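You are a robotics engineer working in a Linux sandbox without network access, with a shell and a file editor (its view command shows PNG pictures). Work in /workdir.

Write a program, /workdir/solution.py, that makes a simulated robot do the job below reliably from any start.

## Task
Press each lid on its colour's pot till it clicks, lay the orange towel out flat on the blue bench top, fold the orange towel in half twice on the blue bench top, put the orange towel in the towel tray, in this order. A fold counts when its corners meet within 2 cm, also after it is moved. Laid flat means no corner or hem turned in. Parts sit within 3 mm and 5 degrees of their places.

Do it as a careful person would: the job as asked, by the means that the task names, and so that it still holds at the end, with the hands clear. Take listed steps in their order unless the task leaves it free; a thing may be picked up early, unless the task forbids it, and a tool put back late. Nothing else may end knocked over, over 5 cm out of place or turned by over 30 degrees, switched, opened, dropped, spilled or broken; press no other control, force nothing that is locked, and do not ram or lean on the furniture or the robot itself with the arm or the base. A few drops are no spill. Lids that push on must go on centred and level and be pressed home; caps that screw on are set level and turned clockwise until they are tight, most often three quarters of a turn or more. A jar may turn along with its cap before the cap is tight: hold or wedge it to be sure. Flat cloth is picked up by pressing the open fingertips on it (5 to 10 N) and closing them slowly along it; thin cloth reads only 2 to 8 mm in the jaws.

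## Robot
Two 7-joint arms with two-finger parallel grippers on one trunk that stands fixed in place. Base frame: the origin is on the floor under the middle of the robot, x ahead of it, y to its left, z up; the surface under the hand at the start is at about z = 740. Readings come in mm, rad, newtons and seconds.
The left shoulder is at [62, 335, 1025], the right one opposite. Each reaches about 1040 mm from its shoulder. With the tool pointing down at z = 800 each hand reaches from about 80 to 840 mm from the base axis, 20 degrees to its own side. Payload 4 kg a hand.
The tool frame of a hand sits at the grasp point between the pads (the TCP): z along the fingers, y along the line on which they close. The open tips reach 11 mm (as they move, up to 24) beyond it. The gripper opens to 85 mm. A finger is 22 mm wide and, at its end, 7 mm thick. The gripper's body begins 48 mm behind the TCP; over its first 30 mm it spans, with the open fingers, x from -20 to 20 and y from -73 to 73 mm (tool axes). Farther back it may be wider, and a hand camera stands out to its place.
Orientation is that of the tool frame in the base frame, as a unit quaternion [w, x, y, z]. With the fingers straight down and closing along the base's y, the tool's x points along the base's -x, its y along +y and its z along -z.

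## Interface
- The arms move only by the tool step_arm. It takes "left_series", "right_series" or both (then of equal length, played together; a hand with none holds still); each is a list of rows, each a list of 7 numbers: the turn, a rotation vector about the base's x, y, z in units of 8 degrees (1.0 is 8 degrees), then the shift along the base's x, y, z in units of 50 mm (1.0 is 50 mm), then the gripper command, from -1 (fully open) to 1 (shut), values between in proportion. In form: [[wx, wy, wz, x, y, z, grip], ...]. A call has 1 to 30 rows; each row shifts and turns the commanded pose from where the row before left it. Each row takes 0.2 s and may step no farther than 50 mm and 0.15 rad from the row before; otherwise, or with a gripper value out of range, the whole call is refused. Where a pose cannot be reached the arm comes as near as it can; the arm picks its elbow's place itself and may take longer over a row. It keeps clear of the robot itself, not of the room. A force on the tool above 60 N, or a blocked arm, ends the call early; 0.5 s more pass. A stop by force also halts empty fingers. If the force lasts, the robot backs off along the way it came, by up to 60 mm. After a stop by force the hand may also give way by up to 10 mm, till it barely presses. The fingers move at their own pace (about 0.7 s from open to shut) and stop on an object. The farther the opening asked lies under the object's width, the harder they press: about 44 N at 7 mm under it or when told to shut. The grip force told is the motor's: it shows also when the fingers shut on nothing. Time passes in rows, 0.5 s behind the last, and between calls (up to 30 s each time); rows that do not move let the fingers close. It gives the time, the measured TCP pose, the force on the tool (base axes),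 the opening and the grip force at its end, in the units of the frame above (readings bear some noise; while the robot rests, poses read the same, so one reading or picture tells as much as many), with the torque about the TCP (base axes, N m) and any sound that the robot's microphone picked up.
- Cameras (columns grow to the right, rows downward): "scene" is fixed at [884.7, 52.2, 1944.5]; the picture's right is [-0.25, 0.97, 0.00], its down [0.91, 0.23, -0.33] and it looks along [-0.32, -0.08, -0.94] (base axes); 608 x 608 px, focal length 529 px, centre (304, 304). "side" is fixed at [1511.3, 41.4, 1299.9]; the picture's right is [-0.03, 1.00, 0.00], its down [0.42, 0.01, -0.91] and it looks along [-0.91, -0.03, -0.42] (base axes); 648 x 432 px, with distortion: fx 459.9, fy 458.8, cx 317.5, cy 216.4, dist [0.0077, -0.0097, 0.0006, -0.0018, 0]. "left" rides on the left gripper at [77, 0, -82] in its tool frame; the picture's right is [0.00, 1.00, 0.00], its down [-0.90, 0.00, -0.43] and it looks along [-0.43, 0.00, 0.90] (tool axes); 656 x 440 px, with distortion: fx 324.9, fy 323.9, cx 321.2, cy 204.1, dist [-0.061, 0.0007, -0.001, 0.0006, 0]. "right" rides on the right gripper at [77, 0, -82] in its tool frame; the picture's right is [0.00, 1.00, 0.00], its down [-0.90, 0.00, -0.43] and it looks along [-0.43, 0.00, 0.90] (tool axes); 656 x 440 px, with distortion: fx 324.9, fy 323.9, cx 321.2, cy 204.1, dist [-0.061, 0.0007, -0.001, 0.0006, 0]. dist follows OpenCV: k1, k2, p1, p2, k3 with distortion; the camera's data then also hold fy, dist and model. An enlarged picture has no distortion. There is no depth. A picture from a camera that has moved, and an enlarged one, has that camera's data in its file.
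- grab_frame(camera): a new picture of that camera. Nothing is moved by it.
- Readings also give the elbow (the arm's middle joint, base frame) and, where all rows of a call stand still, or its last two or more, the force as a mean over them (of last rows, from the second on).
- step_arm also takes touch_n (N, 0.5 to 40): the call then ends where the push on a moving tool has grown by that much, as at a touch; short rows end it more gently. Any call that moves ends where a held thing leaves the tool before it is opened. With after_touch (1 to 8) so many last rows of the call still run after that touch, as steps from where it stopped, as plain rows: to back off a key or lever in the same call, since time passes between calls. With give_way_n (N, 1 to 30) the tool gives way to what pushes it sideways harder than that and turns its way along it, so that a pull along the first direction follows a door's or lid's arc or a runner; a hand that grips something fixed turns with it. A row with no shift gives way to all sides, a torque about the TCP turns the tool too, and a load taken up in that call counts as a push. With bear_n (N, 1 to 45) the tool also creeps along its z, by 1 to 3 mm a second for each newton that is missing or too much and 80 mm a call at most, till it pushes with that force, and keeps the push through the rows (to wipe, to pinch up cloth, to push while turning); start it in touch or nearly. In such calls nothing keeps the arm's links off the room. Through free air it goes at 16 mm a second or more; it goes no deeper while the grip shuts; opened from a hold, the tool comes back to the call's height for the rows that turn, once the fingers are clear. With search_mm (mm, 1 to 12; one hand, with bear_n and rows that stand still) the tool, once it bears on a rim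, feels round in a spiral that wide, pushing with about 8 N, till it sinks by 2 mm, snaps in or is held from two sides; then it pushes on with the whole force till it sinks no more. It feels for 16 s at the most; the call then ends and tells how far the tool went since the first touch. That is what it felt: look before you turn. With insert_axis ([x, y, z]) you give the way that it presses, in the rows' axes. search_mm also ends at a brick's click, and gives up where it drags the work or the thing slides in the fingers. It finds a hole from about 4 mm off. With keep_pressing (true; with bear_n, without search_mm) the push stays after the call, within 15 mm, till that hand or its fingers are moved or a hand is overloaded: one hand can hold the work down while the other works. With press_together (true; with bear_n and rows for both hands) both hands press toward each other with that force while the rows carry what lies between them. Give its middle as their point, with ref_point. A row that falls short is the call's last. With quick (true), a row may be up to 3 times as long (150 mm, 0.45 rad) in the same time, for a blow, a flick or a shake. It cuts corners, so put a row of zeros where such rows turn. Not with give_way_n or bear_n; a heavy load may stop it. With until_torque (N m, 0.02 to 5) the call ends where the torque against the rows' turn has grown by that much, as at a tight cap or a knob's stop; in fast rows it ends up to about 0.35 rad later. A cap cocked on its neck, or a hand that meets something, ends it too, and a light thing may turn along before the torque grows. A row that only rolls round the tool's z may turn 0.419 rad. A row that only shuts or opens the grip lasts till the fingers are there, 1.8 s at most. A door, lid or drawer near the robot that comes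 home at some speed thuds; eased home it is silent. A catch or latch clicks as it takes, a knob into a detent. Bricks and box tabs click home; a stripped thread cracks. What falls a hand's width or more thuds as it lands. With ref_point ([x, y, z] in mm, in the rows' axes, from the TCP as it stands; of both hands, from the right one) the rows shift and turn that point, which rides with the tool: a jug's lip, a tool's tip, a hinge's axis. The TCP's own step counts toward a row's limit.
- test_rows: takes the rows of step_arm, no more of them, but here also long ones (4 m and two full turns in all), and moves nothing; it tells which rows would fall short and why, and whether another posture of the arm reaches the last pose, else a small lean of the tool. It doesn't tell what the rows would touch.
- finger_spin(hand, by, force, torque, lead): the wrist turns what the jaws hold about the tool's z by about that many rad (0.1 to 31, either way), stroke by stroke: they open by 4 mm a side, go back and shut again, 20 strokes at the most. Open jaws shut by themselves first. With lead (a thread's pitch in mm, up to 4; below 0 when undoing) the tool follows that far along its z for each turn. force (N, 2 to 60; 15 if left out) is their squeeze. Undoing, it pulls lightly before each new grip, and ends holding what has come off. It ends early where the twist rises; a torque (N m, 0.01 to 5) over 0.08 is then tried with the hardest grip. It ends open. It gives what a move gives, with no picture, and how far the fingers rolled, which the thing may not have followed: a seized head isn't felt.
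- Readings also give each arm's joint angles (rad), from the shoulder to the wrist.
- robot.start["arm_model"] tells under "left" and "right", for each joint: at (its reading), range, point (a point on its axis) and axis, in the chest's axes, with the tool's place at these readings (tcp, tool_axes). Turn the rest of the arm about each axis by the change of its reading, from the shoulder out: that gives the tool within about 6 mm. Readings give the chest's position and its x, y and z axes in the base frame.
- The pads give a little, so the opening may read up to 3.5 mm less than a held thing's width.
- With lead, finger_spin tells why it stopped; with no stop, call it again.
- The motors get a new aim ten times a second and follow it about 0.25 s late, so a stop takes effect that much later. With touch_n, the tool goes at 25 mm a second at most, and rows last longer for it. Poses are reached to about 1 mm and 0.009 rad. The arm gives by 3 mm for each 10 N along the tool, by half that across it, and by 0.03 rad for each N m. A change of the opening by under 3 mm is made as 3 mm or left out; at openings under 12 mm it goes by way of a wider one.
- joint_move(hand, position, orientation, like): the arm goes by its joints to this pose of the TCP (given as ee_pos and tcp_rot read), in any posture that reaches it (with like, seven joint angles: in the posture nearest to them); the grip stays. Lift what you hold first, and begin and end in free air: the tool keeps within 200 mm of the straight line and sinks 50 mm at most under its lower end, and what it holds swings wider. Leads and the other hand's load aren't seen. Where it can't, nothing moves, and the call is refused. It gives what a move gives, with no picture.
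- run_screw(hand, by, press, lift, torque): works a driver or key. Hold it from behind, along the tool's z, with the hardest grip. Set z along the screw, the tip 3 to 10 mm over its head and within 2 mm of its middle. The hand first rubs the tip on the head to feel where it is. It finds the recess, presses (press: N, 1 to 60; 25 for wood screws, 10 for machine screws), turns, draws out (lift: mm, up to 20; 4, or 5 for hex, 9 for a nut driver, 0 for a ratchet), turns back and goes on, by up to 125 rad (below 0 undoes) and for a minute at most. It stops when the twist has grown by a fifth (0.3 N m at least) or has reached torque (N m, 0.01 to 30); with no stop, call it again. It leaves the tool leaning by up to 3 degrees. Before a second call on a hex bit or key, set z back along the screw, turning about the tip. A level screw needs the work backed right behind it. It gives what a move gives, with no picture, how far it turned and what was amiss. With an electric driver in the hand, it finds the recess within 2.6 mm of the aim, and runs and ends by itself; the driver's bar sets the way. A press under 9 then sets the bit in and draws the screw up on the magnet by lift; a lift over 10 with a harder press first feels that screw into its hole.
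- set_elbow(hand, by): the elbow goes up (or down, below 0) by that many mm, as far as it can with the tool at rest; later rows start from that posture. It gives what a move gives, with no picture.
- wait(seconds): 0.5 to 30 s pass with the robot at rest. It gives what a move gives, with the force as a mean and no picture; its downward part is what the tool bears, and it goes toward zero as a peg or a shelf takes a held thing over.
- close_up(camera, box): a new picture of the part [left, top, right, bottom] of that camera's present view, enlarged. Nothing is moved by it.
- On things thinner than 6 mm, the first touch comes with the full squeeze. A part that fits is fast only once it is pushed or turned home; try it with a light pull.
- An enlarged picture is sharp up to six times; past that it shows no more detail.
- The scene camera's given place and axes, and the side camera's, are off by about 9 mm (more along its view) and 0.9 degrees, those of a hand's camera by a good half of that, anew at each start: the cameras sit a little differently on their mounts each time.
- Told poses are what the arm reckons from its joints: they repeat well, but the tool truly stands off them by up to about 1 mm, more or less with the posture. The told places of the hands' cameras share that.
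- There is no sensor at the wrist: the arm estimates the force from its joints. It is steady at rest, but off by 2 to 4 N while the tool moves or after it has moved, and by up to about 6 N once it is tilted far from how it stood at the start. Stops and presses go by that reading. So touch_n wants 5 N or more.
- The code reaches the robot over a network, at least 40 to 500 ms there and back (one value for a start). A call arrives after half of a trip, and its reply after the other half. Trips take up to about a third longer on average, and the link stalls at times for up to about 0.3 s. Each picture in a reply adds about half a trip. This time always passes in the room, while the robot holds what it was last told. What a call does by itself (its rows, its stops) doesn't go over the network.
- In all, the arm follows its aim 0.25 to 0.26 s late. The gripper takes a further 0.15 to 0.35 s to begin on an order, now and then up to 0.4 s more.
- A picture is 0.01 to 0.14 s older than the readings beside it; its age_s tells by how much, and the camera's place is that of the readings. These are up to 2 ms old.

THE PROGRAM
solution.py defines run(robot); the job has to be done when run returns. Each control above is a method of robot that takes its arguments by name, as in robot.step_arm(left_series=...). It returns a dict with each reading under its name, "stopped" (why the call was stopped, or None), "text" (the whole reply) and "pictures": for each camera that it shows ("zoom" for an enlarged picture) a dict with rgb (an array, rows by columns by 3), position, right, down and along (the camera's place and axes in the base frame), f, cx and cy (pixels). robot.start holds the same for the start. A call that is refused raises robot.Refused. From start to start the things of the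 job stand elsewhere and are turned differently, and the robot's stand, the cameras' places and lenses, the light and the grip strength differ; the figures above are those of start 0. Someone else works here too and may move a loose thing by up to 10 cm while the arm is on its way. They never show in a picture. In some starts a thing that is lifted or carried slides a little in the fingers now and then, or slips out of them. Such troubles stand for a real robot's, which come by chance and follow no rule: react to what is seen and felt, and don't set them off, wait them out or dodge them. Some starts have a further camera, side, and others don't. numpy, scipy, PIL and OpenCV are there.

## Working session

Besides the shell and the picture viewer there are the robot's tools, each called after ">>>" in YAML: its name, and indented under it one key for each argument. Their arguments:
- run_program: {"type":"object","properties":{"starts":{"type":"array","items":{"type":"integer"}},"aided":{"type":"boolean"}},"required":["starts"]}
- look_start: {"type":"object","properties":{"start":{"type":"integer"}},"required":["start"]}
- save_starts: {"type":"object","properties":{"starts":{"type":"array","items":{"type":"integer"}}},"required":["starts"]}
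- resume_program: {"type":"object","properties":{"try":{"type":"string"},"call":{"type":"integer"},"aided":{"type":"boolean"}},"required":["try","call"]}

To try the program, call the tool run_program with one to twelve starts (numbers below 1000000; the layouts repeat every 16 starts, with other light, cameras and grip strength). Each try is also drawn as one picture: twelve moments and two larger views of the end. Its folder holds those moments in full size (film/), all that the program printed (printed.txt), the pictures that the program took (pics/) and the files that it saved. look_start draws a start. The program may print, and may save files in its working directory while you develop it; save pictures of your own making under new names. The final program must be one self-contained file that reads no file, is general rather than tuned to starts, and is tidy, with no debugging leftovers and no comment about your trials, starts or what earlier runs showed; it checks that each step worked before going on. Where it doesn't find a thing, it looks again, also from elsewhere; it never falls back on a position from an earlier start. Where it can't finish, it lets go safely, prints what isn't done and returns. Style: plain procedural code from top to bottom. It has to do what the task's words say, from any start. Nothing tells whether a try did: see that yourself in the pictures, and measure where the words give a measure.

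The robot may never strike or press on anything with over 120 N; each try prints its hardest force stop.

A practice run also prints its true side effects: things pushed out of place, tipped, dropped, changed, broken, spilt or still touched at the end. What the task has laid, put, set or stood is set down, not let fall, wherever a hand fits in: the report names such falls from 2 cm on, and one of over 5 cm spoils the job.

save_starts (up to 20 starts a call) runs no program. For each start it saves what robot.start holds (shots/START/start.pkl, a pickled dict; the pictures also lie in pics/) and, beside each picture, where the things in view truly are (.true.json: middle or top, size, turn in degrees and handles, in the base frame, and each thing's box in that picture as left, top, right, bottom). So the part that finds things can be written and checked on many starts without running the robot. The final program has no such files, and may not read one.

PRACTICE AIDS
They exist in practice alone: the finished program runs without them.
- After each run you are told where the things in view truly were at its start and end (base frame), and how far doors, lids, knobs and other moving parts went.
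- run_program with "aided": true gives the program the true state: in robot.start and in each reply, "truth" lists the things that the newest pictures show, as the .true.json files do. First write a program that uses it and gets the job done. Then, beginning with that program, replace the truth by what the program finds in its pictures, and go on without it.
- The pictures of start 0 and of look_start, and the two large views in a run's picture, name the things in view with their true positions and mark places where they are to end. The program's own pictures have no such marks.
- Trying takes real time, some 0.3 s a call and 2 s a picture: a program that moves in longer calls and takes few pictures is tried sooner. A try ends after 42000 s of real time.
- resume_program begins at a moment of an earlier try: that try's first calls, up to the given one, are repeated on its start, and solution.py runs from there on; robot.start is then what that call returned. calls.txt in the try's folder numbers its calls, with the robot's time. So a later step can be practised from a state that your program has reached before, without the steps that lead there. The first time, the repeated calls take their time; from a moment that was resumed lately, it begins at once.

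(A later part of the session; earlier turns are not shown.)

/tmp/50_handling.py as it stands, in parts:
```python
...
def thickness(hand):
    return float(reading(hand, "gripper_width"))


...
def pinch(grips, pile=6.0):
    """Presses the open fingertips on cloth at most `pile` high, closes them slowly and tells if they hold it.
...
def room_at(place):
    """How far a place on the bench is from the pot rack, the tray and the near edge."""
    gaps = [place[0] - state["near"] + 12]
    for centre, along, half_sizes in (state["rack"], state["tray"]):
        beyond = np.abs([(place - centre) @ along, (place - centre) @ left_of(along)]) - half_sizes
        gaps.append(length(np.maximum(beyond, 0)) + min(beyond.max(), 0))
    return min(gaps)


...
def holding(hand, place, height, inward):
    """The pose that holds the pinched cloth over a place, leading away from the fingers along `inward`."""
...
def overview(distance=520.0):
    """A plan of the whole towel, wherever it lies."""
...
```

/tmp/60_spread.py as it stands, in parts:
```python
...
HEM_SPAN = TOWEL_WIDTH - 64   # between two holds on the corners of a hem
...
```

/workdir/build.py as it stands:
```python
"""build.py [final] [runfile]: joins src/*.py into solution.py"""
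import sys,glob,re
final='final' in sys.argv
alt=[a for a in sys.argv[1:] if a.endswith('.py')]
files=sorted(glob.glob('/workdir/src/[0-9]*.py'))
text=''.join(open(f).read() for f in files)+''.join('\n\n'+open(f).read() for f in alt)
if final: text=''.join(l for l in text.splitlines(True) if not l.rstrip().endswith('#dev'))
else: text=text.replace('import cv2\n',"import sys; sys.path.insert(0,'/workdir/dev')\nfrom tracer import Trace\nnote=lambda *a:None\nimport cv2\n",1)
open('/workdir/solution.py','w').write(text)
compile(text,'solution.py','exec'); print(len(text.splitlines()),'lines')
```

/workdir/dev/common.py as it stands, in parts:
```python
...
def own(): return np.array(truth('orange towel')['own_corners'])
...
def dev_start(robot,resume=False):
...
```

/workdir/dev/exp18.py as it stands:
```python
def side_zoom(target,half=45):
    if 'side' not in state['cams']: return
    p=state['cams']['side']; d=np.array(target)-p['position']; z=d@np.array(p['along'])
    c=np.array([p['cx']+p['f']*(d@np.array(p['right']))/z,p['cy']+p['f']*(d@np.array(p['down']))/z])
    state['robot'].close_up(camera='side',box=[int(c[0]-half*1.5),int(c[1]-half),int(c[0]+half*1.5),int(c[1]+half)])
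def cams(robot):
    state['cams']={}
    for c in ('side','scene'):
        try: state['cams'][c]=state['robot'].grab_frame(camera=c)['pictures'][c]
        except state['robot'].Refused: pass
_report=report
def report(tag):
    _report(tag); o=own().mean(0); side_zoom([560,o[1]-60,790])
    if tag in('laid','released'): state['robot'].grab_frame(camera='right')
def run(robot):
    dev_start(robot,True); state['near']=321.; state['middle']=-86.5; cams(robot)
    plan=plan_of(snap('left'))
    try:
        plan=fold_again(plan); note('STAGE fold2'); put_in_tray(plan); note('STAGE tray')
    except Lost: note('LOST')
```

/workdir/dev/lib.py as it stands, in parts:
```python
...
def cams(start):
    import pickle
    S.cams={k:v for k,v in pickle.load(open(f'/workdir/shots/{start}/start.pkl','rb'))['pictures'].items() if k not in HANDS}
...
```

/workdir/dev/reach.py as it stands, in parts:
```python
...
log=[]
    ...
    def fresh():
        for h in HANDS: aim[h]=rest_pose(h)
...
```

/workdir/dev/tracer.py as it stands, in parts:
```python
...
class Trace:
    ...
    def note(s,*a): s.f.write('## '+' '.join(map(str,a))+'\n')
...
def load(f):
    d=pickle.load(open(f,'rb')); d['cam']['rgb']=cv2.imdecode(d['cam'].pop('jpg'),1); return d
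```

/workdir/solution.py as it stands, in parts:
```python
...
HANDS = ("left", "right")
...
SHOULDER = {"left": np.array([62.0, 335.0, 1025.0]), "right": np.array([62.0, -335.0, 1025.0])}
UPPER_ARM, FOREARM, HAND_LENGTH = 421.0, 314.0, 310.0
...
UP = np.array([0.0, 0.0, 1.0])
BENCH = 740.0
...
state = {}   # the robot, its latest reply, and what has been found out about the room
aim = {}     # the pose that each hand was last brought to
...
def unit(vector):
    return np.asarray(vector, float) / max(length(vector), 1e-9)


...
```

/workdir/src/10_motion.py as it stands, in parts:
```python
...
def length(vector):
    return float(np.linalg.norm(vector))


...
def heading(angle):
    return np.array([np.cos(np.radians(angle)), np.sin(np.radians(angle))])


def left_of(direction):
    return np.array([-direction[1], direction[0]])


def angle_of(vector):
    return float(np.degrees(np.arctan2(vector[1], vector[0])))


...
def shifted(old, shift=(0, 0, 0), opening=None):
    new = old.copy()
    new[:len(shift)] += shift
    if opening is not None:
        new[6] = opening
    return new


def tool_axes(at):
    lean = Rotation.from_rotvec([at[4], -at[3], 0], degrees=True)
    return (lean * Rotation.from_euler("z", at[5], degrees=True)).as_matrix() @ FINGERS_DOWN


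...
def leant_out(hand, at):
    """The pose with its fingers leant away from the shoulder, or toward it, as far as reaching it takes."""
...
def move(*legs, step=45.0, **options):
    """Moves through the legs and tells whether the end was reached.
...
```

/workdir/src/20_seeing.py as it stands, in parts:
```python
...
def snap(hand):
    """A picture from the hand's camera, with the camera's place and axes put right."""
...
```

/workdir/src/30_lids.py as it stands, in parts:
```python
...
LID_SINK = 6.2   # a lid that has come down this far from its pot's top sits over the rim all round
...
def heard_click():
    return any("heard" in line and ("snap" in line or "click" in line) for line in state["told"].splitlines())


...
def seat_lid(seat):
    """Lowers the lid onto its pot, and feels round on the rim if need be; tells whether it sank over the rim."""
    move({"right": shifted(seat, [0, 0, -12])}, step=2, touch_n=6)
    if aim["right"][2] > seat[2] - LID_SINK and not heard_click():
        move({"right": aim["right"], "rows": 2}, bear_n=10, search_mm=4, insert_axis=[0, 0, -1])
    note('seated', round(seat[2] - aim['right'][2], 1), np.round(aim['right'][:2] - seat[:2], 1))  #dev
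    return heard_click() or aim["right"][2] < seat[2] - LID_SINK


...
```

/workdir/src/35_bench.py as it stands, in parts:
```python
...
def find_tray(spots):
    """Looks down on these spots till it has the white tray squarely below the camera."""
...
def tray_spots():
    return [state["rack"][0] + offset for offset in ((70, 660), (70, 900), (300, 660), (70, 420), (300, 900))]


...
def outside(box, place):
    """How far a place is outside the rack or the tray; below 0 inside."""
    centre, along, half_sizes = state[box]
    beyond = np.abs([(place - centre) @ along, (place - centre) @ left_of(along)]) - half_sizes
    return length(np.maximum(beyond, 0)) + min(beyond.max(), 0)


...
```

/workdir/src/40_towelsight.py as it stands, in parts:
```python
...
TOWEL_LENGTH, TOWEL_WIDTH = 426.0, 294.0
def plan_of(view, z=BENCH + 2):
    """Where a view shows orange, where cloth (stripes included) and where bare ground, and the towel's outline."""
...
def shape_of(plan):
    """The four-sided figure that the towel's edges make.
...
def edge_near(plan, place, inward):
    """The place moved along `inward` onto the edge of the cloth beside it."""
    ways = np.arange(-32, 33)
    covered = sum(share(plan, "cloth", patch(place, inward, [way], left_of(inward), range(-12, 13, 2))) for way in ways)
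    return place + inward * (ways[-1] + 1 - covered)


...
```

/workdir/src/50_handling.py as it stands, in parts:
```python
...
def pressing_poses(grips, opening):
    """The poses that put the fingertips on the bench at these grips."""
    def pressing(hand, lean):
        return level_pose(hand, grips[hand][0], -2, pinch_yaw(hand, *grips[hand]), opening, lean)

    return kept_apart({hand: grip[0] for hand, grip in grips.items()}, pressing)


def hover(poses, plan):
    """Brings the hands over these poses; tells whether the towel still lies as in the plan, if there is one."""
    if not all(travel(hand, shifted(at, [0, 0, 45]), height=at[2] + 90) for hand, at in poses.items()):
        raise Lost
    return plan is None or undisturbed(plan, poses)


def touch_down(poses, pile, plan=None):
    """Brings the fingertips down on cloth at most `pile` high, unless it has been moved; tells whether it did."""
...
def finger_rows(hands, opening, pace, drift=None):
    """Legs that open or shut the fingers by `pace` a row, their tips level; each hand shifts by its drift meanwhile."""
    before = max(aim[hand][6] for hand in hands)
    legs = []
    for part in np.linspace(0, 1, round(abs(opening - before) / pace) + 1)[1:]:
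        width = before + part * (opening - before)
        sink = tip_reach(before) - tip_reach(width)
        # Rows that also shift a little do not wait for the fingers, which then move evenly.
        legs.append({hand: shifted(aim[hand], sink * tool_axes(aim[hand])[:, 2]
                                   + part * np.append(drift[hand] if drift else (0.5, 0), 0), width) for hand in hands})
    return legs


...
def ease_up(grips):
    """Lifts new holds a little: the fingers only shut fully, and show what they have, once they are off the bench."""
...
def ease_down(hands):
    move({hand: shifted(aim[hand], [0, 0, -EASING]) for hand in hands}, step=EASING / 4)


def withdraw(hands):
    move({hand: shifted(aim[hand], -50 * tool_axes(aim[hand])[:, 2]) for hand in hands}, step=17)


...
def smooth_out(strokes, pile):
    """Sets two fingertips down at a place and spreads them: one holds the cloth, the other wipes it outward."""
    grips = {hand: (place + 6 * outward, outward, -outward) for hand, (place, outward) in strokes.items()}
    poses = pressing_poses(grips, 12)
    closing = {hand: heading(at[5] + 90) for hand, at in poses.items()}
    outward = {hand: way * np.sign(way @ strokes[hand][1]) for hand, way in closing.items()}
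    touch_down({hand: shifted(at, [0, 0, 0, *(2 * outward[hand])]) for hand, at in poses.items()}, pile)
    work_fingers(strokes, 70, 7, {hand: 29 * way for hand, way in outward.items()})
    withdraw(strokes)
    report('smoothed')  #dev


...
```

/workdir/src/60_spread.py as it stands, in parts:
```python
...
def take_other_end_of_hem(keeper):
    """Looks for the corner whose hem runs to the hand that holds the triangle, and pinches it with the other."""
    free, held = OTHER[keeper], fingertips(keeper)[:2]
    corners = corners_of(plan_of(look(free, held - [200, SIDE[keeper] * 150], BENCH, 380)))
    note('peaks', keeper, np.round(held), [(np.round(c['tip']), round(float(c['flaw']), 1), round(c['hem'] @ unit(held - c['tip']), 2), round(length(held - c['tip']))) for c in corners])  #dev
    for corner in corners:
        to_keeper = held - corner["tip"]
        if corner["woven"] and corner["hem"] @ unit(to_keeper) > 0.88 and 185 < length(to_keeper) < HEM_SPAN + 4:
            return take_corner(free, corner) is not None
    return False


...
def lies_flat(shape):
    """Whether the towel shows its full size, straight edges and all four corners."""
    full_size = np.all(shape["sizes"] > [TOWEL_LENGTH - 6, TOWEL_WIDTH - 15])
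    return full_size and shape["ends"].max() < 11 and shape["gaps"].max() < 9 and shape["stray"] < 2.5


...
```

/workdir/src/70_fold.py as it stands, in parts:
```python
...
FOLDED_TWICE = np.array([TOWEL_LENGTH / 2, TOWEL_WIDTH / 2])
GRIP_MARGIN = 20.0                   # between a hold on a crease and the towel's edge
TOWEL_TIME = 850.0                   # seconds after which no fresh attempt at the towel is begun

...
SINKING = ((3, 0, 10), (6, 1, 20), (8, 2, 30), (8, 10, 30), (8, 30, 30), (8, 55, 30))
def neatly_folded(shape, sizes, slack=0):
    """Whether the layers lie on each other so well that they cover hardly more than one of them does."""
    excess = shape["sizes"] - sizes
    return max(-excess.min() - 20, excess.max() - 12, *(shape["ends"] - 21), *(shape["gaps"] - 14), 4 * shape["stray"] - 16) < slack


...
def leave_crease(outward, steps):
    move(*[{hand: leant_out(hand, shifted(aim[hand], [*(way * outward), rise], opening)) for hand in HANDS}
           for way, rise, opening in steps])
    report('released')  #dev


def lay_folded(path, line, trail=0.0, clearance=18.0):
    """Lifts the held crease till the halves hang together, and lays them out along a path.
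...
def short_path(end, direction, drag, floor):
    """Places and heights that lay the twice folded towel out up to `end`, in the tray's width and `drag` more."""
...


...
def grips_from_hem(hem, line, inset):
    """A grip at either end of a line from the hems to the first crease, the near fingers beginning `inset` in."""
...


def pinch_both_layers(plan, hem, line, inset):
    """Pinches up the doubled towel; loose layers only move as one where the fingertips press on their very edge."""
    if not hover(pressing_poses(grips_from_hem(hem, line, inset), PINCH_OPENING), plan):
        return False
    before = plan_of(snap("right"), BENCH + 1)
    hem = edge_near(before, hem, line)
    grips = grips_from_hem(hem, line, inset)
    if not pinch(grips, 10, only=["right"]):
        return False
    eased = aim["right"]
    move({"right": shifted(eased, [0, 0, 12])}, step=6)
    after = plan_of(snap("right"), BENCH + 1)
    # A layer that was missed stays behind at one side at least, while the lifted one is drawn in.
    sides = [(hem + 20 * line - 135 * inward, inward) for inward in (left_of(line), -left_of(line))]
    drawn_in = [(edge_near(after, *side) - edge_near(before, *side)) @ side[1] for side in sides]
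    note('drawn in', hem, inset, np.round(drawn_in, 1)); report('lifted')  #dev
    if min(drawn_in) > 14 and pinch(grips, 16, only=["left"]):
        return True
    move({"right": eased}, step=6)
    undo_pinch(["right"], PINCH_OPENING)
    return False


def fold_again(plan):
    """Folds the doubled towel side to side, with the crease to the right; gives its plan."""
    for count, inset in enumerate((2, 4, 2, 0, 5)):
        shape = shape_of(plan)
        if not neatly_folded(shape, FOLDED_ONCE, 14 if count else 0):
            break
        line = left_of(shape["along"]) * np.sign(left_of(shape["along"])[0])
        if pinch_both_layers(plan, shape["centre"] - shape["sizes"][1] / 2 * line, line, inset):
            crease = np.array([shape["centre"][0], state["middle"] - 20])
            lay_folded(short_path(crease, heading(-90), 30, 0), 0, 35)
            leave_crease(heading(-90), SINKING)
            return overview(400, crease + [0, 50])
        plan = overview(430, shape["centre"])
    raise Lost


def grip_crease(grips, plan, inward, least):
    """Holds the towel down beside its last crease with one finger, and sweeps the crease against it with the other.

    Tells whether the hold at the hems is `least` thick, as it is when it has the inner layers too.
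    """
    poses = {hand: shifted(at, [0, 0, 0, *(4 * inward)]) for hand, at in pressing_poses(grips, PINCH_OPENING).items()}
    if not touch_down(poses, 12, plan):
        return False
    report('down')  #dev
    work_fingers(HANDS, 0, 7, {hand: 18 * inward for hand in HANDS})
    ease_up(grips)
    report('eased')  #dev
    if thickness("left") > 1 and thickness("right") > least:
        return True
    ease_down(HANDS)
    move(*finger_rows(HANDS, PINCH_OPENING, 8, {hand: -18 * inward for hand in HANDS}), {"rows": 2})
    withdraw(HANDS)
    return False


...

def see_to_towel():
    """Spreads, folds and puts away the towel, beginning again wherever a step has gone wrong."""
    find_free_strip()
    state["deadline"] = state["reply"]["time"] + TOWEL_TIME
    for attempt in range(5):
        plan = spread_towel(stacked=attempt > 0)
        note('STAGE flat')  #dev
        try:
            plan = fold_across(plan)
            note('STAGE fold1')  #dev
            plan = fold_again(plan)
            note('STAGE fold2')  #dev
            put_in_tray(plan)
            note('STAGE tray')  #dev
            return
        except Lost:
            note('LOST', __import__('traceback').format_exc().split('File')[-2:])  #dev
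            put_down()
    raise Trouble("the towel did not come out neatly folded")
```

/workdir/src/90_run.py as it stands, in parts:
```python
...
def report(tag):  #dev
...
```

```bash
cd /workdir && cp -r src src_052 && python3 - <<'E'
import re
def sub(f,a,b):
    t=open(f).read(); assert t.count(a)==1,(f,a,t.count(a)); open(f,'w').write(t.replace(a,b))
H='src/50_handling.py'; F='src/70_fold.py'; S='src/60_spread.py'; L='src/30_lids.py'
sub(H,'''                                   + part * np.append(drift[hand] if drift else (0.5, 0), 0), width) for hand in hands})''',
'''                                   + part * (drift or {}).get(hand, np.array([0.5, 0, 0])), width) for hand in hands})''')
sub(H,'''{hand: 29 * way for hand, way in outward.items()})''','''{hand: np.append(29 * way, 0) for hand, way in outward.items()})''')
t=open(F).read()
a=t.index('def grip_crease'); b=t.index('def see_to_towel')
t=t[:a]+'''def grip_crease(plan, end, line):
    """Takes the roll that the last crease makes by its faces; tells whether both hands hold it.

    At the hems, where the inner layers are loose, the fingers lean so that the lower one can slide in under the roll.
    """
    inward = left_of(line)
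    grips = grips_from_hem(end + 12 * inward, line, 2)
    poses = pressing_poses(grips, ROLL_OPENING)
    place = grips["right"][0]
    shut = holding("right", place, 1, line, poses["right"][3:5] + ROLL_LEAN * inward)
    _, closing, fingers = tool_axes(shut).T
    poses["right"] = shifted(shut, -55 * fingers - 45 * UP, 60)
    if not hover(poses, plan):
        return False
    edge = edge_near(plan_of(snap("right"), BENCH + 7), place + 12 * line, inward) - 12 * line
    note('roll', np.round(place, 1), np.round(edge, 1))  #dev
    rise = np.sign(closing[2]) * closing * ROLL_OPENING / 2
    under = shifted(shut, np.append(edge + 4 * inward - place, 0) + rise, ROLL_OPENING)
    move({"right": shifted(under, [*(-24 * inward), 14])}, {"right": shifted(under, -20 * inward)},
         {"right": under, "left": shifted(poses["left"], [0, 0, 9])}, step=12)
    report('down')  #dev
    move(*finger_rows(HANDS, 0, 6, {"right": -rise}), {"rows": 2})
    report('shut')  #dev
    ease_up(grips)
    report('eased')  #dev
    if all(thickness(hand) > 1 for hand in HANDS):
        return True
    ease_down(HANDS)
    move(*finger_rows(HANDS, ROLL_OPENING, 8, {"right": rise}), {"rows": 2})
    withdraw(HANDS)
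    return False


def put_in_tray(plan):
    """Takes the folded towel by its last crease into the tray, and checks that it lies there as neatly."""
    find_tray([state["tray"][0]] + tray_spots())
    centre, along, _ = state["tray"]
    for count in range(4):
        shape = shape_of(plan)
        if not neatly_folded(shape, FOLDED_TWICE, 8 if count else 0):
            break
        line = shape["along"]
        if grip_crease(plan, shape["centre"] - shape["sizes"] / 2 @ [line, left_of(line)], line):
            lay_folded(short_path(centre - 68 * left_of(along), -left_of(along), 0, 4), angle_of(along), 35, 50)
            leave_crease(-left_of(along), SINKING)
            move({hand: leant_out(hand, shifted(aim[hand], -110 * tool_axes(aim[hand])[:, 2])) for hand in HANDS})
            shape = shape_of(overview(400, centre))
            if neatly_folded(shape, FOLDED_TWICE, 2) and max(outside("tray", corner) for corner in shape["corners"]) < 0:
                return
            break
        plan = overview(400, shape["centre"])
    raise Lost


'''+t[b:]
open(F,'w').write(t)
sub(F,'''TOWEL_TIME = 850.0 ''','''ROLL_OPENING, ROLL_LEAN = 44.0, 40.0   # of the fingers that take the folded towel by its last crease
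TOWEL_TIME = 850.0 ''')
sub(F,'''def pinch_both_layers(''','''def draw_upper_layer(plan, hem, line, way=8):
    """Slides the upper layer a little to the right, where it takes the longest way round the next fold."""
    outward = -left_of(line)
    if not touch_down(pressing_poses({"right": (hem + 32 * line + 110 * outward, outward, line)}, 0), 10, plan):
        return False
    move({"rows": 2}, {"right": shifted(aim["right"], way * outward)}, step=3, bear_n=5)
    withdraw(["right"])
    report('drawn')  #dev
    return True


def pinch_both_layers(''')
sub(F,'''    for count, inset in enumerate((2, 4, 2, 0, 5)):
''','''    drawn = False
    for count, inset in enumerate((2, 4, 2, 0, 5)):
''')
sub(F,'''        if pinch_both_layers(plan, shape["centre"] - shape["sizes"][1] / 2 * line, line, inset):
''','''        hem = shape["centre"] - shape["sizes"][1] / 2 * line
        drawn = drawn or draw_upper_layer(plan, hem, line)
        if drawn and pinch_both_layers(plan, hem, line, inset):
''')
sub(S,'185 < length(to_keeper) < HEM_SPAN + 4','155 < length(to_keeper) < TOWEL_WIDTH + 5')
sub(S,'state["near"] + 12]','state["near"] + 22]')
sub(S,'shape["ends"].max() < 11','shape["ends"].max() < 14')
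sub(L,'''    if aim["right"][2] > seat[2] - LID_SINK and not heard_click():''','''    deep_enough = max(seat[2], aim["right"][2] - 0.5) - LID_SINK
    if aim["right"][2] > deep_enough and not heard_click():''')
sub(L,'''aim["right"][2] < seat[2] - LID_SINK
''','''aim["right"][2] < deep_enough
''')
E
cat dev/reach.py dev/dry.py
```

```text
"""dry run of the two-hand moves on all layouts: poses out of reach, leans, wrist and camera room"""
import sys,json,glob; sys.path.insert(0,'/workdir'); sys.path.insert(0,'/workdir/dev')
import numpy as np, solution as s
from solution import *
log=[]
def fake_move(*legs,step=45,**o):
    for leg in legs:
        for h in HANDS:
            if h in leg:
                jump=(length(leg[h][3:5]-aim[h][3:5]),abs(leg[h][5]-aim[h][5]))
                aim[h]=leg[h].copy(); off=aim[h][5]-bearing(h,aim[h])-180
                if not within_reach(h,aim[h]): log.append(f'UNREACH {h[0]} {np.round(aim[h]).astype(int).tolist()}')
                if 'left' in leg and 'right' in leg and (jump[1]>40): log.append(f'jump {h[0]} {np.round(jump)}')
                M['lean']=max(M['lean'],length(aim[h][3:5])); M['yaw']=max(M['yaw'],abs(off))
        if all(h in leg for h in HANDS):
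            w=[aim[h][:3]-310*tool_axes(aim[h])[:,2] for h in HANDS]; c=[aim[h][:3]+tool_axes(aim[h])@CAMERA_PLACE for h in HANDS]
            M['wrist']=min(M['wrist'],length(w[0]-w[1])); M['cam']=min(M['cam'],length(c[0]-c[1]))
    return True
s.move=fake_move; s.thickness=lambda h:4.5; s.reading=lambda h,n:0; s.side_view=lambda:0; s.report=lambda t:0; s.raise_elbow=lambda h:0; s.undisturbed=lambda *a:True
def stage(name,f):
    global M
    M=dict(lean=0,yaw=0,wrist=999,cam=999); log.clear()
    try: f()
    except Lost: log.append('LOST')
    if len(sys.argv)>1 or log or M['wrist']<235 or M['cam']<105: print(n,name,{k:round(v) for k,v in M.items()},log[:3])
for n in range(16):
    T={}
    for f in sorted(glob.glob(f'/workdir/shots/{n}/pics/*.true.json')): T.update({t['name']:t for t in json.load(open(f))['things']})
    b=T['blue bench top']['top']; t=T['tray']; a=np.radians(t['yaw']); edge=t['top'][1]-120*abs(np.sin(a))-150*abs(np.cos(a))
    state.update(near=b[0]-359,middle=(edge+b[1]-270)/2,twist={}); state['rack']=(np.array([state['near']+199,b[1]-300]),heading(0),RACK_HALF); state['tray']=(np.array(t['top'][:2]),heading(wrap(t['yaw']+90,180)),TRAY_HALF)
    def fresh():
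        for h in HANDS: aim[h]=rest_pose(h)
    def hem(depth,way):
        ends=[dict(tip=strip_place(depth,k*147),hem=heading(-90*k),side=heading(way),inward=unit(heading(-90*k)+heading(way)),flaw=.5,woven=True) for k in(1,-1)]
        fresh(); take_bare_hem(ends); log.append(('swivel',[round(wrap(aim[h][5]-90,180)) for h in HANDS])) if abs(wrap(aim['left'][5]-90,180))+abs(wrap(aim['right'][5]-90,180))>1 else 0; lay_from_hem()
    stage('near hem',lambda:hem(front(),0)); stage('far hem',lambda:hem(front()+426,180))
    cr=strip_place(max(232,560-state['near']))
    def f1():
        fresh(); pinch(grips_along(strip_place(front()+213),heading(90),294),8); lay_folded(laying_path(cr,heading(0),205),90); leave_crease(heading(0),TIPPING)
    x=cr[0]-95
    def f2():
        fresh(); pinch(grips_from_hem(np.array([x-106,state['middle']]),heading(0),2),10); lay_folded(short_path(np.array([x,state['middle']-20]),heading(-90),30,0),0,35); leave_crease(heading(-90),SINKING)
    def tr():
        fresh(); grip_crease(grips_from_hem(np.array([x-106,state['middle']-30]),heading(0),4),None); log.append(('yaw',[round(wrap(aim[h][5],180)) for h in HANDS])) if abs(wrap(aim['left'][5],180))+abs(wrap(aim['right'][5],180))>1 else 0; c,al,_=state['tray']; lay_folded(short_path(c-68*left_of(al),-left_of(al),0,4),angle_of(al),35,50); leave_crease(-left_of(al),SINKING)
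    def tri():
        for k in HANDS:
            state['twist']={'left':180,'right':180}; aim.update(both_holding(strip_place(200),100,330)); lay_as_triangle(k)
    print(n,'near',round(state['near']),'middle',round(state['middle']),'half',round(edge-state['middle']),'tray',t['top'][:2],round(wrap(t['yaw']+90,180))); stage('fold1',f1); stage('fold2',f2); stage('tray',tr); stage('tri',tri)
"""crash check: runs the towel code on stored pictures with a robot that does as told"""
import sys,traceback; sys.path.insert(0,'/workdir/dev')
from viz import *
from solution import *
def fake_move(*legs,step=45,**o):
    for leg in legs:
        for h in HANDS:
            if h in leg: aim[h]=leg[h].copy(); assert aim[h].shape==(7,) and np.isfinite(aim[h]).all()
    state['reply']['time']+=3
    return True
s.move=fake_move; s.thickness=lambda h:4.5; s.reading=lambda h,n:0; s.side_view=lambda:0; s.raise_elbow=lambda h:0; s.report=lambda t:0
s.note=lambda *a:print('   ',*a) if a[0].split()[0] in('ACTION','STAGE','strokes','tray','strip','keeper') else None
def setup():
    state.update(near=330.,middle=20.,twist={},reply={'time':0},deadline=150,rack=(np.array([520.,-250]),heading(0),RACK_HALF),tray=(np.array([537.,434]),heading(-19),TRAY_HALF))
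    for h in HANDS: aim[h]=rest_pose(h)
for f in ['012_start1/shot_005','012_start1/shot_056','012_start1/shot_066','012_start0/shot_179','012_start5/shot_140','012_start4/shot_126','022_start1/shot_016','026_start1/shot_013']:
    v=shot(f'/workdir/runs/{f}.pkl'); s.snap=lambda h:v; setup(); print(f); s.find_tray=lambda x:0
    for fn in (lambda:spread_towel(False),lambda:fold_across(plan_of(v)),lambda:fold_again(plan_of(v)),lambda:put_in_tray(plan_of(v))):
        try: setup(); fn(); print('  ok')
        except (Lost,Trouble) as e: print('  ',type(e).__name__)
v=shot('/workdir/runs/012_start1/shot_066.pkl'); print(find_near_edge())
```

```bash
cd /workdir && python3 - <<'E'
t=open('dev/reach.py').read()
t=t.replace("grip_crease(grips_from_hem(np.array([x-106,state['middle']-30]),heading(0),4),None);","grip_crease(None,np.array([x-106,state['middle']-40]),heading(0)); log.append(('rlean',np.round(aim['right'][3:5]).tolist(),'llean',np.round(aim['left'][3:5]).tolist()));")
t=t.replace("s.undisturbed=lambda *a:True","s.undisturbed=lambda *a:True; s.snap=lambda h:0; s.plan_of=lambda *a:0; s.edge_near=lambda p,a,b:a")
t=t.replace("fresh(); pinch(grips_from_hem(np.array([x-106,state['middle']]),heading(0),2),10);","fresh(); draw_upper_layer(None,np.array([x-106,state['middle']]),heading(0)); pinch(grips_from_hem(np.array([x-106,state['middle']]),heading(0),2),10);")
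open('dev/reach.py','w').write(t)
E
python3 build.py && python3 dev/reach.py | cut -c1-220
```

```text
1604 lines
0 near 321 middle -102 half 268 tray [636.0, 304.0] -7
0 tray {'lean': 40, 'yaw': 63, 'wrist': 242, 'cam': 197} [('rlean', [8.0, 39.0], 'llean', [0.0, -0.0])]
1 near 321 middle 26 half 246 tray [537.0, 434.0] -19
1 tray {'lean': 54, 'yaw': 84, 'wrist': 242, 'cam': 197} [('rlean', [10.0, 40.0], 'llean', [0.0, 0.0])]
2 near 321 middle 33 half 253 tray [600.0, 435.0] 12
2 tray {'lean': 52, 'yaw': 51, 'wrist': 245, 'cam': 197} [('rlean', [10.0, 40.0], 'llean', [0.0, -0.0])]
3 near 221 middle 7 half 227 tray [439.0, 381.0] 11
3 tray {'lean': 41, 'yaw': 60, 'wrist': 245, 'cam': 197} ['UNREACH r [359, -71, 808, 10, 40, 180, 60]', ('rlean', [10.0, 40.0], 'llean', [0.0, 0.0])]
4 near 271 middle -4 half 266 tray [594.0, 427.0] -20
4 tray {'lean': 60, 'yaw': 82, 'wrist': 241, 'cam': 197} ['UNREACH r [359, -82, 808, 10, 40, 180, 60]', ('rlean', [10.0, 40.0], 'llean', [0.0, 0.0])]
5 near 271 middle -76 half 244 tray [523.0, 333.0] 20
5 tray {'lean': 40, 'yaw': 44, 'wrist': 245, 'cam': 197} ['UNREACH r [361, -153, 809, 8, 39, 180, 60]', ('rlean', [8.0, 39.0], 'llean', [0.0, -0.0])]
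6 near 271 middle -32 half 238 tray [552.0, 352.0] 11
6 tray {'lean': 41, 'yaw': 52, 'wrist': 245, 'cam': 197} ['UNREACH r [359, -111, 808, 10, 40, 180, 60]', ('rlean', [10.0, 40.0], 'llean', [0.0, 0.0])]
7 near 321 middle -31 half 239 tray [626.0, 357.0] -12
7 tray {'lean': 46, 'yaw': 70, 'wrist': 242, 'cam': 197} ['UNREACH r [359, -109, 808, 10, 40, 180, 60]', ('rlean', [10.0, 40.0], 'llean', [0.0, 0.0])]
8 near 221 middle -143 half 227 tray [529.0, 254.0] 24
8 tray {'lean': 40, 'yaw': 49, 'wrist': 241, 'cam': 197} ['UNREACH r [359, -221, 808, 10, 39, 180, 60]', 'UNREACH r [367, -189, 794, 10, 39, 180, 44]', 'UNREACH r [367, -185, 780, 10, 39, 180, 44]']
9 near 321 middle -87 half 283 tray [592.0, 329.0] -5
9 tray {'lean': 40, 'yaw': 65, 'wrist': 245, 'cam': 197} ['UNREACH r [361, -164, 809, 8, 39, 180, 60]', ('rlean', [8.0, 39.0], 'llean', [0.0, 0.0])]
10 far hem {'lean': 54, 'yaw': 62, 'wrist': 258, 'cam': 113} [('swivel', [20, -20])]
10 near 371 middle -94 half 226 tray [673.0, 253.0] 0
10 tray {'lean': 42, 'yaw': 52, 'wrist': 240, 'cam': 191} [('rlean', [12.0, 40.0], 'llean', [2.0, -0.0])]
11 near 271 middle -51 half 269 tray [454.0, 350.0] 5
11 tray {'lean': 41, 'yaw': 64, 'wrist': 245, 'cam': 197} ['UNREACH r [359, -130, 808, 10, 40, 180, 60]', 'UNREACH r [367, -98, 794, 10, 40, 180, 44]', 'UNREACH r [367, -94, 780, 10, 40, 180, 44]']
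12 far hem {'lean': 54, 'yaw': 63, 'wrist': 258, 'cam': 113} [('swivel', [20, -20])]
12 near 371 middle -96 half 224 tray [666.0, 261.0] -5
12 tray {'lean': 42, 'yaw': 58, 'wrist': 230, 'cam': 193} [('rlean', [12.0, 40.0], 'llean', [2.0, -0.0])]
13 far hem {'lean': 62, 'yaw': 70, 'wrist': 258, 'cam': 120} [('swivel', [30, -20])]
13 near 371 middle -200 half 220 tray [572.0, 151.0] 4
13 fold2 {'lean': 35, 'yaw': 46, 'wrist': 230, 'cam': 188} []
13 tray {'lean': 45, 'yaw': 50, 'wrist': 242, 'cam': 194} ['UNREACH r [405, -222, 780, 20, 40, 180, 44]', ('rlean', [20.0, 40.0], 'llean', [20.0, -0.0])]
14 near 271 middle -121 half 249 tray [574.0, 279.0] -13
14 tray {'lean': 40, 'yaw': 71, 'wrist': 244, 'cam': 197} [('rlean', [8.0, 39.0], 'llean', [0.0, 0.0])]
15 near 321 middle -69 half 251 tray [598.0, 358.0] 27
15 tray {'lean': 41, 'yaw': 44, 'wrist': 241, 'cam': 197} ['UNREACH r [361, -146, 809, 8, 39, 180, 60]', ('rlean', [8.0, 39.0], 'llean', [0.0, 0.0])]
```

```bash
cd /workdir && cat > /tmp/t.py <<'E'
import sys; sys.path.insert(0,'/workdir')
from solution import *
def ang(hand,at):
    fingers = tool_axes(at)[:, 2]
    wrist = at[:3] - HAND_LENGTH * fingers - SHOULDER[hand]
    far = length(wrist)
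    bend = np.arccos((FOREARM ** 2 + far ** 2 - UPPER_ARM ** 2) / (2 * FOREARM * far))
    rise = np.arctan2(wrist[2], length(wrist[:2])) - bend
    forearm = np.append(unit(wrist[:2]) * np.cos(rise), np.sin(rise))
    return round(far), round(np.degrees(np.arccos(forearm @ fingers)))
for p in ([359, -71, 808, 10, 40, 180, 60],[359, -221, 808, 10, 39, 180, 60],[367, -185, 780, 10, 39, 180, 44],[367, -94, 780, 10, 40, 180, 44],[405, -222, 780, 20, 40, 180, 44],[371.6, 62.9, 899.3,10,35,180,0],[369,-87,766,10,0,180,0]):
    for dl in (0,-5,-10):
        q=np.array(p,float); q[3]+=dl; print(p,dl,ang('right',q),end='; ')
    print()
E
python3 /tmp/t.py; python3 - <<'E'
import pickle
d=pickle.load(open('/workdir/shots/0/start.pkl','rb'))
for j in d['arm_model']['right']['joints'] if 'joints' in d['arm_model']['right'] else d['arm_model']['right']: print(j)
E
```

```text
[359, -71, 808, 10, 40, 180, 60] 0 (257, 42); [359, -71, 808, 10, 40, 180, 60] -5 (280, 39); [359, -71, 808, 10, 40, 180, 60] -10 (305, 39); 
[359, -221, 808, 10, 39, 180, 60] 0 (261, 40); [359, -221, 808, 10, 39, 180, 60] -5 (285, 40); [359, -221, 808, 10, 39, 180, 60] -10 (309, 42); 
[367, -185, 780, 10, 39, 180, 44] 0 (259, 41); [367, -185, 780, 10, 39, 180, 44] -5 (284, 39); [367, -185, 780, 10, 39, 180, 44] -10 (308, 40); 
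[367, -94, 780, 10, 40, 180, 44] 0 (259, 44); [367, -94, 780, 10, 40, 180, 44] -5 (283, 41); [367, -94, 780, 10, 40, 180, 44] -10 (308, 40); 
[405, -222, 780, 20, 40, 180, 44] 0 (260, 47); [405, -222, 780, 20, 40, 180, 44] -5 (282, 43); [405, -222, 780, 20, 40, 180, 44] -10 (306, 41); 
[371.6, 62.9, 899.3, 10, 35, 180, 0] 0 (362, 19); [371.6, 62.9, 899.3, 10, 35, 180, 0] -5 (381, 25); [371.6, 62.9, 899.3, 10, 35, 180, 0] -10 (401, 32); 
[369, -87, 766, 10, 0, 180, 0] 0 (357, 15); [369, -87, 766, 10, 0, 180, 0] -5 (377, 20); [369, -87, 766, 10, 0, 180, 0] -10 (398, 26); 
at
range
point
axis
slides
tcp
tool_axes
```

```bash
cd /workdir && sed -i 's/poses\["right"\]\[3:5\] + ROLL_LEAN \* inward/ROLL_LEAN * inward/' src/70_fold.py && python3 build.py && python3 dev/reach.py | grep -E 'UNREACH|LOST|^13' | cut -c1-220
cat > dev/exp21.py <<'E'
_report=report
def report(tag):
    _report(tag); o=own().mean(0); side_zoom([560,o[1]-60,790])
    if tag in('laid','released','down','shut'): state['robot'].grab_frame(camera='right')
def run(robot):
    dev_start(robot,True); state['near']=321.; state['middle']=-86.5; cams(robot)
    plan=plan_of(snap('left'))
    try:
        plan=fold_again(plan); note('STAGE fold2'); put_in_tray(plan); note('STAGE tray')
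    except Lost: note('LOST')
E
python3 build.py dev/common.py dev/exp21.py
```

```text
1604 lines
13 far hem {'lean': 62, 'yaw': 70, 'wrist': 258, 'cam': 120} [('swivel', [30, -20])]
13 near 371 middle -200 half 220 tray [572.0, 151.0] 4
13 fold2 {'lean': 35, 'yaw': 46, 'wrist': 230, 'cam': 188} []
13 tray {'lean': 40, 'yaw': 50, 'wrist': 212, 'cam': 156} [('rlean', [0.0, 40.0], 'llean', [20.0, -0.0])]
1656 lines
```

>>> resume_program:
  try: "038_start105"
  call: 248
  aided: true

```text
start 105: the program crashed; ended at 424 s after 0 calls; force stops 0; side effects: none; picture: runs/053_start105/film.png
truly, at the start (base frame, mm): red pot lid middle [569.0, -550.0, 746.0], turned 15.0 degrees; yellow pot lid middle [754.0, -382.0, 746.0], turned 174.0 degrees; green pot lid middle [707.0, -514.0, 746.0], turned -136.0 degrees; purple pot lid middle [472.0, -515.0, 746.0], turned 153.0 degrees; orange towel middle [623.0, -16.0, 758.0], its own corners [[634.0, -37.0, 741.0], [691.0, -107.0, 758.0], [699.0, -28.0, 741.0], [551.0, 97.0, 741.0]], 29% lying open; blue bench top top [680.0, -100.0, 740.0], turned -90.0 degrees; tray top [592.0, 329.0, 744.0], turned -95.0 degrees
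truly, at the end (base frame, mm): red pot lid middle [406.0, -400.0, 783.0], turned 26.0 degrees; yellow pot lid middle [482.0, -400.0, 783.0], turned 169.0 degrees; green pot lid middle [558.0, -400.0, 783.0], turned -128.0 degrees; purple pot lid middle [634.0, -400.0, 783.0], turned 171.0 degrees; orange towel middle [466.0, -87.0, 742.0], its own corners [[364.0, -238.0, 741.0], [362.0, 56.0, 741.0], [361.0, 62.0, 743.0], [362.0, -230.0, 743.0]], 50% lying open; blue bench top top [680.0, -100.0, 740.0], turned -90.0 degrees; tray top [592.0, 329.0, 744.0], turned -95.0 degrees
Traceback (most recent call last):
  File "solution.py", line 1652, in run
    dev_start(robot,True); state['near']=321.; state['middle']=-86.5; cams(robot)
                                                                      ^^^^
NameError: name 'cams' is not defined
```

```bash
cd /workdir && head -12 dev/exp18.py | grep -n def; python3 - <<'E'
t=open('/workdir/dev/exp18.py').read()
a=t.index('def side_zoom'); b=t.index('_report=report')
open('/workdir/dev/common.py','a').write(t[a:b])
E
python3 build.py dev/common.py dev/exp21.py; python3 -m pyflakes solution.py 2>/dev/null | grep -i undefined; python3 - <<'E'
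import ast,builtins
t=ast.parse(open('/workdir/solution.py').read())
defs={n.id for n in ast.walk(t) if isinstance(n,ast.Name) and isinstance(n.ctx,ast.Store)}|{n.name for n in ast.walk(t) if isinstance(n,(ast.FunctionDef,ast.ClassDef,ast.ExceptHandler))}|{a.arg for n in ast.walk(t) if isinstance(n,ast.arguments) for a in n.args+n.kwonlyargs+[x for x in (n.vararg,n.kwarg) if x]}|{(a.asname or a.name).split('.')[0] for n in ast.walk(t) if isinstance(n,(ast.Import,ast.ImportFrom)) for a in n.names}
print('undefined',{n.id for n in ast.walk(t) if isinstance(n,ast.Name) and isinstance(n.ctx,ast.Load)}-defs-set(dir(builtins)))
E
```

```text
1:def side_zoom(target,half=45):
6:def cams(robot):
12:def report(tag):
1666 lines
undefined set()
```

>>> resume_program:
  try: "038_start105"
  call: 248
  aided: true

```text
start 105: the program ran to its end; ended at 628 s after 136 calls; force stops 0; side effects: none; picture: runs/054_start105/film.png
truly, at the start (base frame, mm): red pot lid middle [569.0, -550.0, 746.0], turned 15.0 degrees; yellow pot lid middle [754.0, -382.0, 746.0], turned 174.0 degrees; green pot lid middle [707.0, -514.0, 746.0], turned -136.0 degrees; purple pot lid middle [472.0, -515.0, 746.0], turned 153.0 degrees; orange towel middle [623.0, -16.0, 758.0], its own corners [[634.0, -37.0, 741.0], [691.0, -107.0, 758.0], [699.0, -28.0, 741.0], [551.0, 97.0, 741.0]], 29% lying open; blue bench top top [680.0, -100.0, 740.0], turned -90.0 degrees; tray top [592.0, 329.0, 744.0], turned -95.0 degrees
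truly, at the end (base frame, mm): red pot lid middle [406.0, -400.0, 783.0], turned 26.0 degrees; yellow pot lid middle [482.0, -400.0, 783.0], turned 169.0 degrees; green pot lid middle [558.0, -400.0, 783.0], turned -128.0 degrees; purple pot lid middle [634.0, -400.0, 783.0], turned 171.0 degrees; orange towel middle [593.0, 313.0, 750.0], its own corners [[494.0, 400.0, 749.0], [503.0, 388.0, 749.0], [502.0, 400.0, 752.0], [492.0, 383.0, 746.0]], 25% lying open; blue bench top top [680.0, -100.0, 740.0], turned -90.0 degrees; tray top [592.0, 329.0, 744.0], turned -95.0 degrees; towel tray middle [592.0, 329.0, 757.0], turned -95.0 degrees
```

```bash
cd /workdir; ls runs | tail -3; grep -E '^## |!!' runs/054_start105/trace.txt | grep -v 'changed by as much' | cut -c1-190
```

```text
052_start105
053_start105
054_start105
## shape [464. -88.] -90 [292.1 208. ] [3.4 0.4] [1.5 0.2 3.  6.5] 1.3
## undisturbed [np.float64(1.0)]
## REPORT drawn hems 296 292 sides 8 5 diag 300 288 top 752.0 open 0.51 [[365, -244, 1], [360, 52, 1], [359, 56, 3], [364, -236, 3]]
## undisturbed [np.float64(1.0), np.float64(1.0)]
## pinched right [372. -88.] w 2.5 g 32.2 lean 10 twist -180
## drawn in [359.3614706  -87.92173149] 2 [17.3 13.8]
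## REPORT lifted hems 265 254 sides 13 5 diag 266 253 top 779.0 open 0.48 [[353, -225, 1], [352, 40, 1], [348, 41, 3], [349, -213, 1]]
## REPORT overview hems 285 273 sides 15 4 diag 287 271 top 756.0 open 0.51 [[358, -236, 1], [355, 49, 1], [352, 51, 3], [354, -222, 1]]
## shape [460. -90.] -90 [287.  207.8] [12.3  2.8] [2.9 3.3 0.6 3.4] 1.3
## undisturbed [np.float64(1.0), np.float64(1.0)]
## pinched right [368. -91.] w 4.0 g 7.0 lean 10 twist -180
## drawn in [352.70503227 -90.89167411] 4 [19.7 10.6]
## REPORT lifted hems 246 235 sides 14 5 diag 249 232 top 782.0 open 0.47 [[335, -211, 1], [349, 35, 1], [346, 38, 3], [334, -197, 1]]
## REPORT overview hems 265 256 sides 12 4 diag 268 254 top 762.0 open 0.49 [[335, -219, 1], [351, 46, 1], [349, 49, 3], [334, -207, 2]]
## shape [451. -89.] 86 [280.  207.1] [30.8  1.9] [1.  0.7 4.8 6.5] 3.4
## undisturbed [np.float64(1.0), np.float64(1.0)]
## pinched right [362. -82.] w 4.0 g 31.6 lean 10 twist -180
## drawn in [349.19291226 -81.59165096] 2 [18.3 15.8]
## REPORT lifted hems 222 214 sides 11 5 diag 225 211 top 789.0 open 0.45 [[322, -194, 1], [343, 27, 1], [340, 30, 3], [323, -183, 2]]
## pinched left [548. -95.] w 3.6 g 31.8 lean 0 twist 0
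## REPORT hanging hems 17 11 sides 14 5 diag 13 10 top 917.0 open 0.08 [[331, 65, 34], [347, 64, 39], [343, 67, 37], [339, 61, 45]]
## REPORT laid hems 11 17 sides 13 11 diag 6 11 top 786.0 open 0.24 [[332, 1, 5], [342, -4, 5], [336, 5, 8], [334, -11, 2]]
## REPORT released hems 11 17 sides 12 12 diag 6 10 top 770.0 open 0.26 [[334, 1, 5], [343, -5, 5], [337, 5, 8], [335, -11, 2]]
## REPORT overview hems 11 17 sides 12 12 diag 6 10 top 770.0 open 0.26 [[334, 1, 5], [343, -5, 5], [337, 5, 8], [335, -11, 2]]
## STAGE fold2
## tray [592. 329.] -5 [300. 240.]
## shape [445. -61.] 5 [211.9 144.4] [6.4 1.4] [1.8 4.1 1.  1.1] 1.5
## undisturbed [np.float64(0.998), np.float64(1.0)]
## roll [ 357.2 -128.7] [ 357.6 -134.3]
## REPORT down hems 11 17 sides 12 12 diag 6 10 top 769.0 open 0.26 [[334, 2, 5], [343, -4, 5], [338, 6, 8], [335, -10, 2]]
## REPORT shut hems 13 17 sides 13 12 diag 8 10 top 769.0 open 0.25 [[337, 4, 7], [347, -5, 6], [345, 6, 9], [338, -8, 3]]
## pinched right [ 357. -129.] w 3.6 g 31.4 lean 40 twist -180
## pinched left [ 543. -114.] w 6.1 g 4.3 lean 0 twist 0
## REPORT eased hems 13 17 sides 13 12 diag 8 10 top 783.0 open 0.23 [[336, 0, 7], [346, -9, 6], [344, 2, 9], [337, -12, 3]]
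## REPORT hanging hems 22 24 sides 29 12 diag 18 16 top 949.0 open 0.07 [[497, 437, 53], [502, 428, 73], [495, 437, 71], [496, 413, 70]]
## REPORT laid hems 14 21 sides 17 12 diag 8 14 top 785.0 open 0.23 [[495, 401, 8], [504, 390, 9], [502, 401, 12], [492, 384, 6]]
## REPORT released hems 15 21 sides 17 12 diag 9 12 top 772.0 open 0.25 [[494, 400, 9], [503, 388, 9], [502, 400, 12], [492, 383, 6]]
## REPORT overview hems 15 21 sides 17 12 diag 9 12 top 772.0 open 0.25 [[494, 400, 9], [503, 388, 9], [502, 400, 12], [492, 383, 6]]
## shape [592. 311.] -7 [213.9 144.7] [14.3  9.6] [3.3 3.2 0.  1.9] 2.4
## STAGE tray
```

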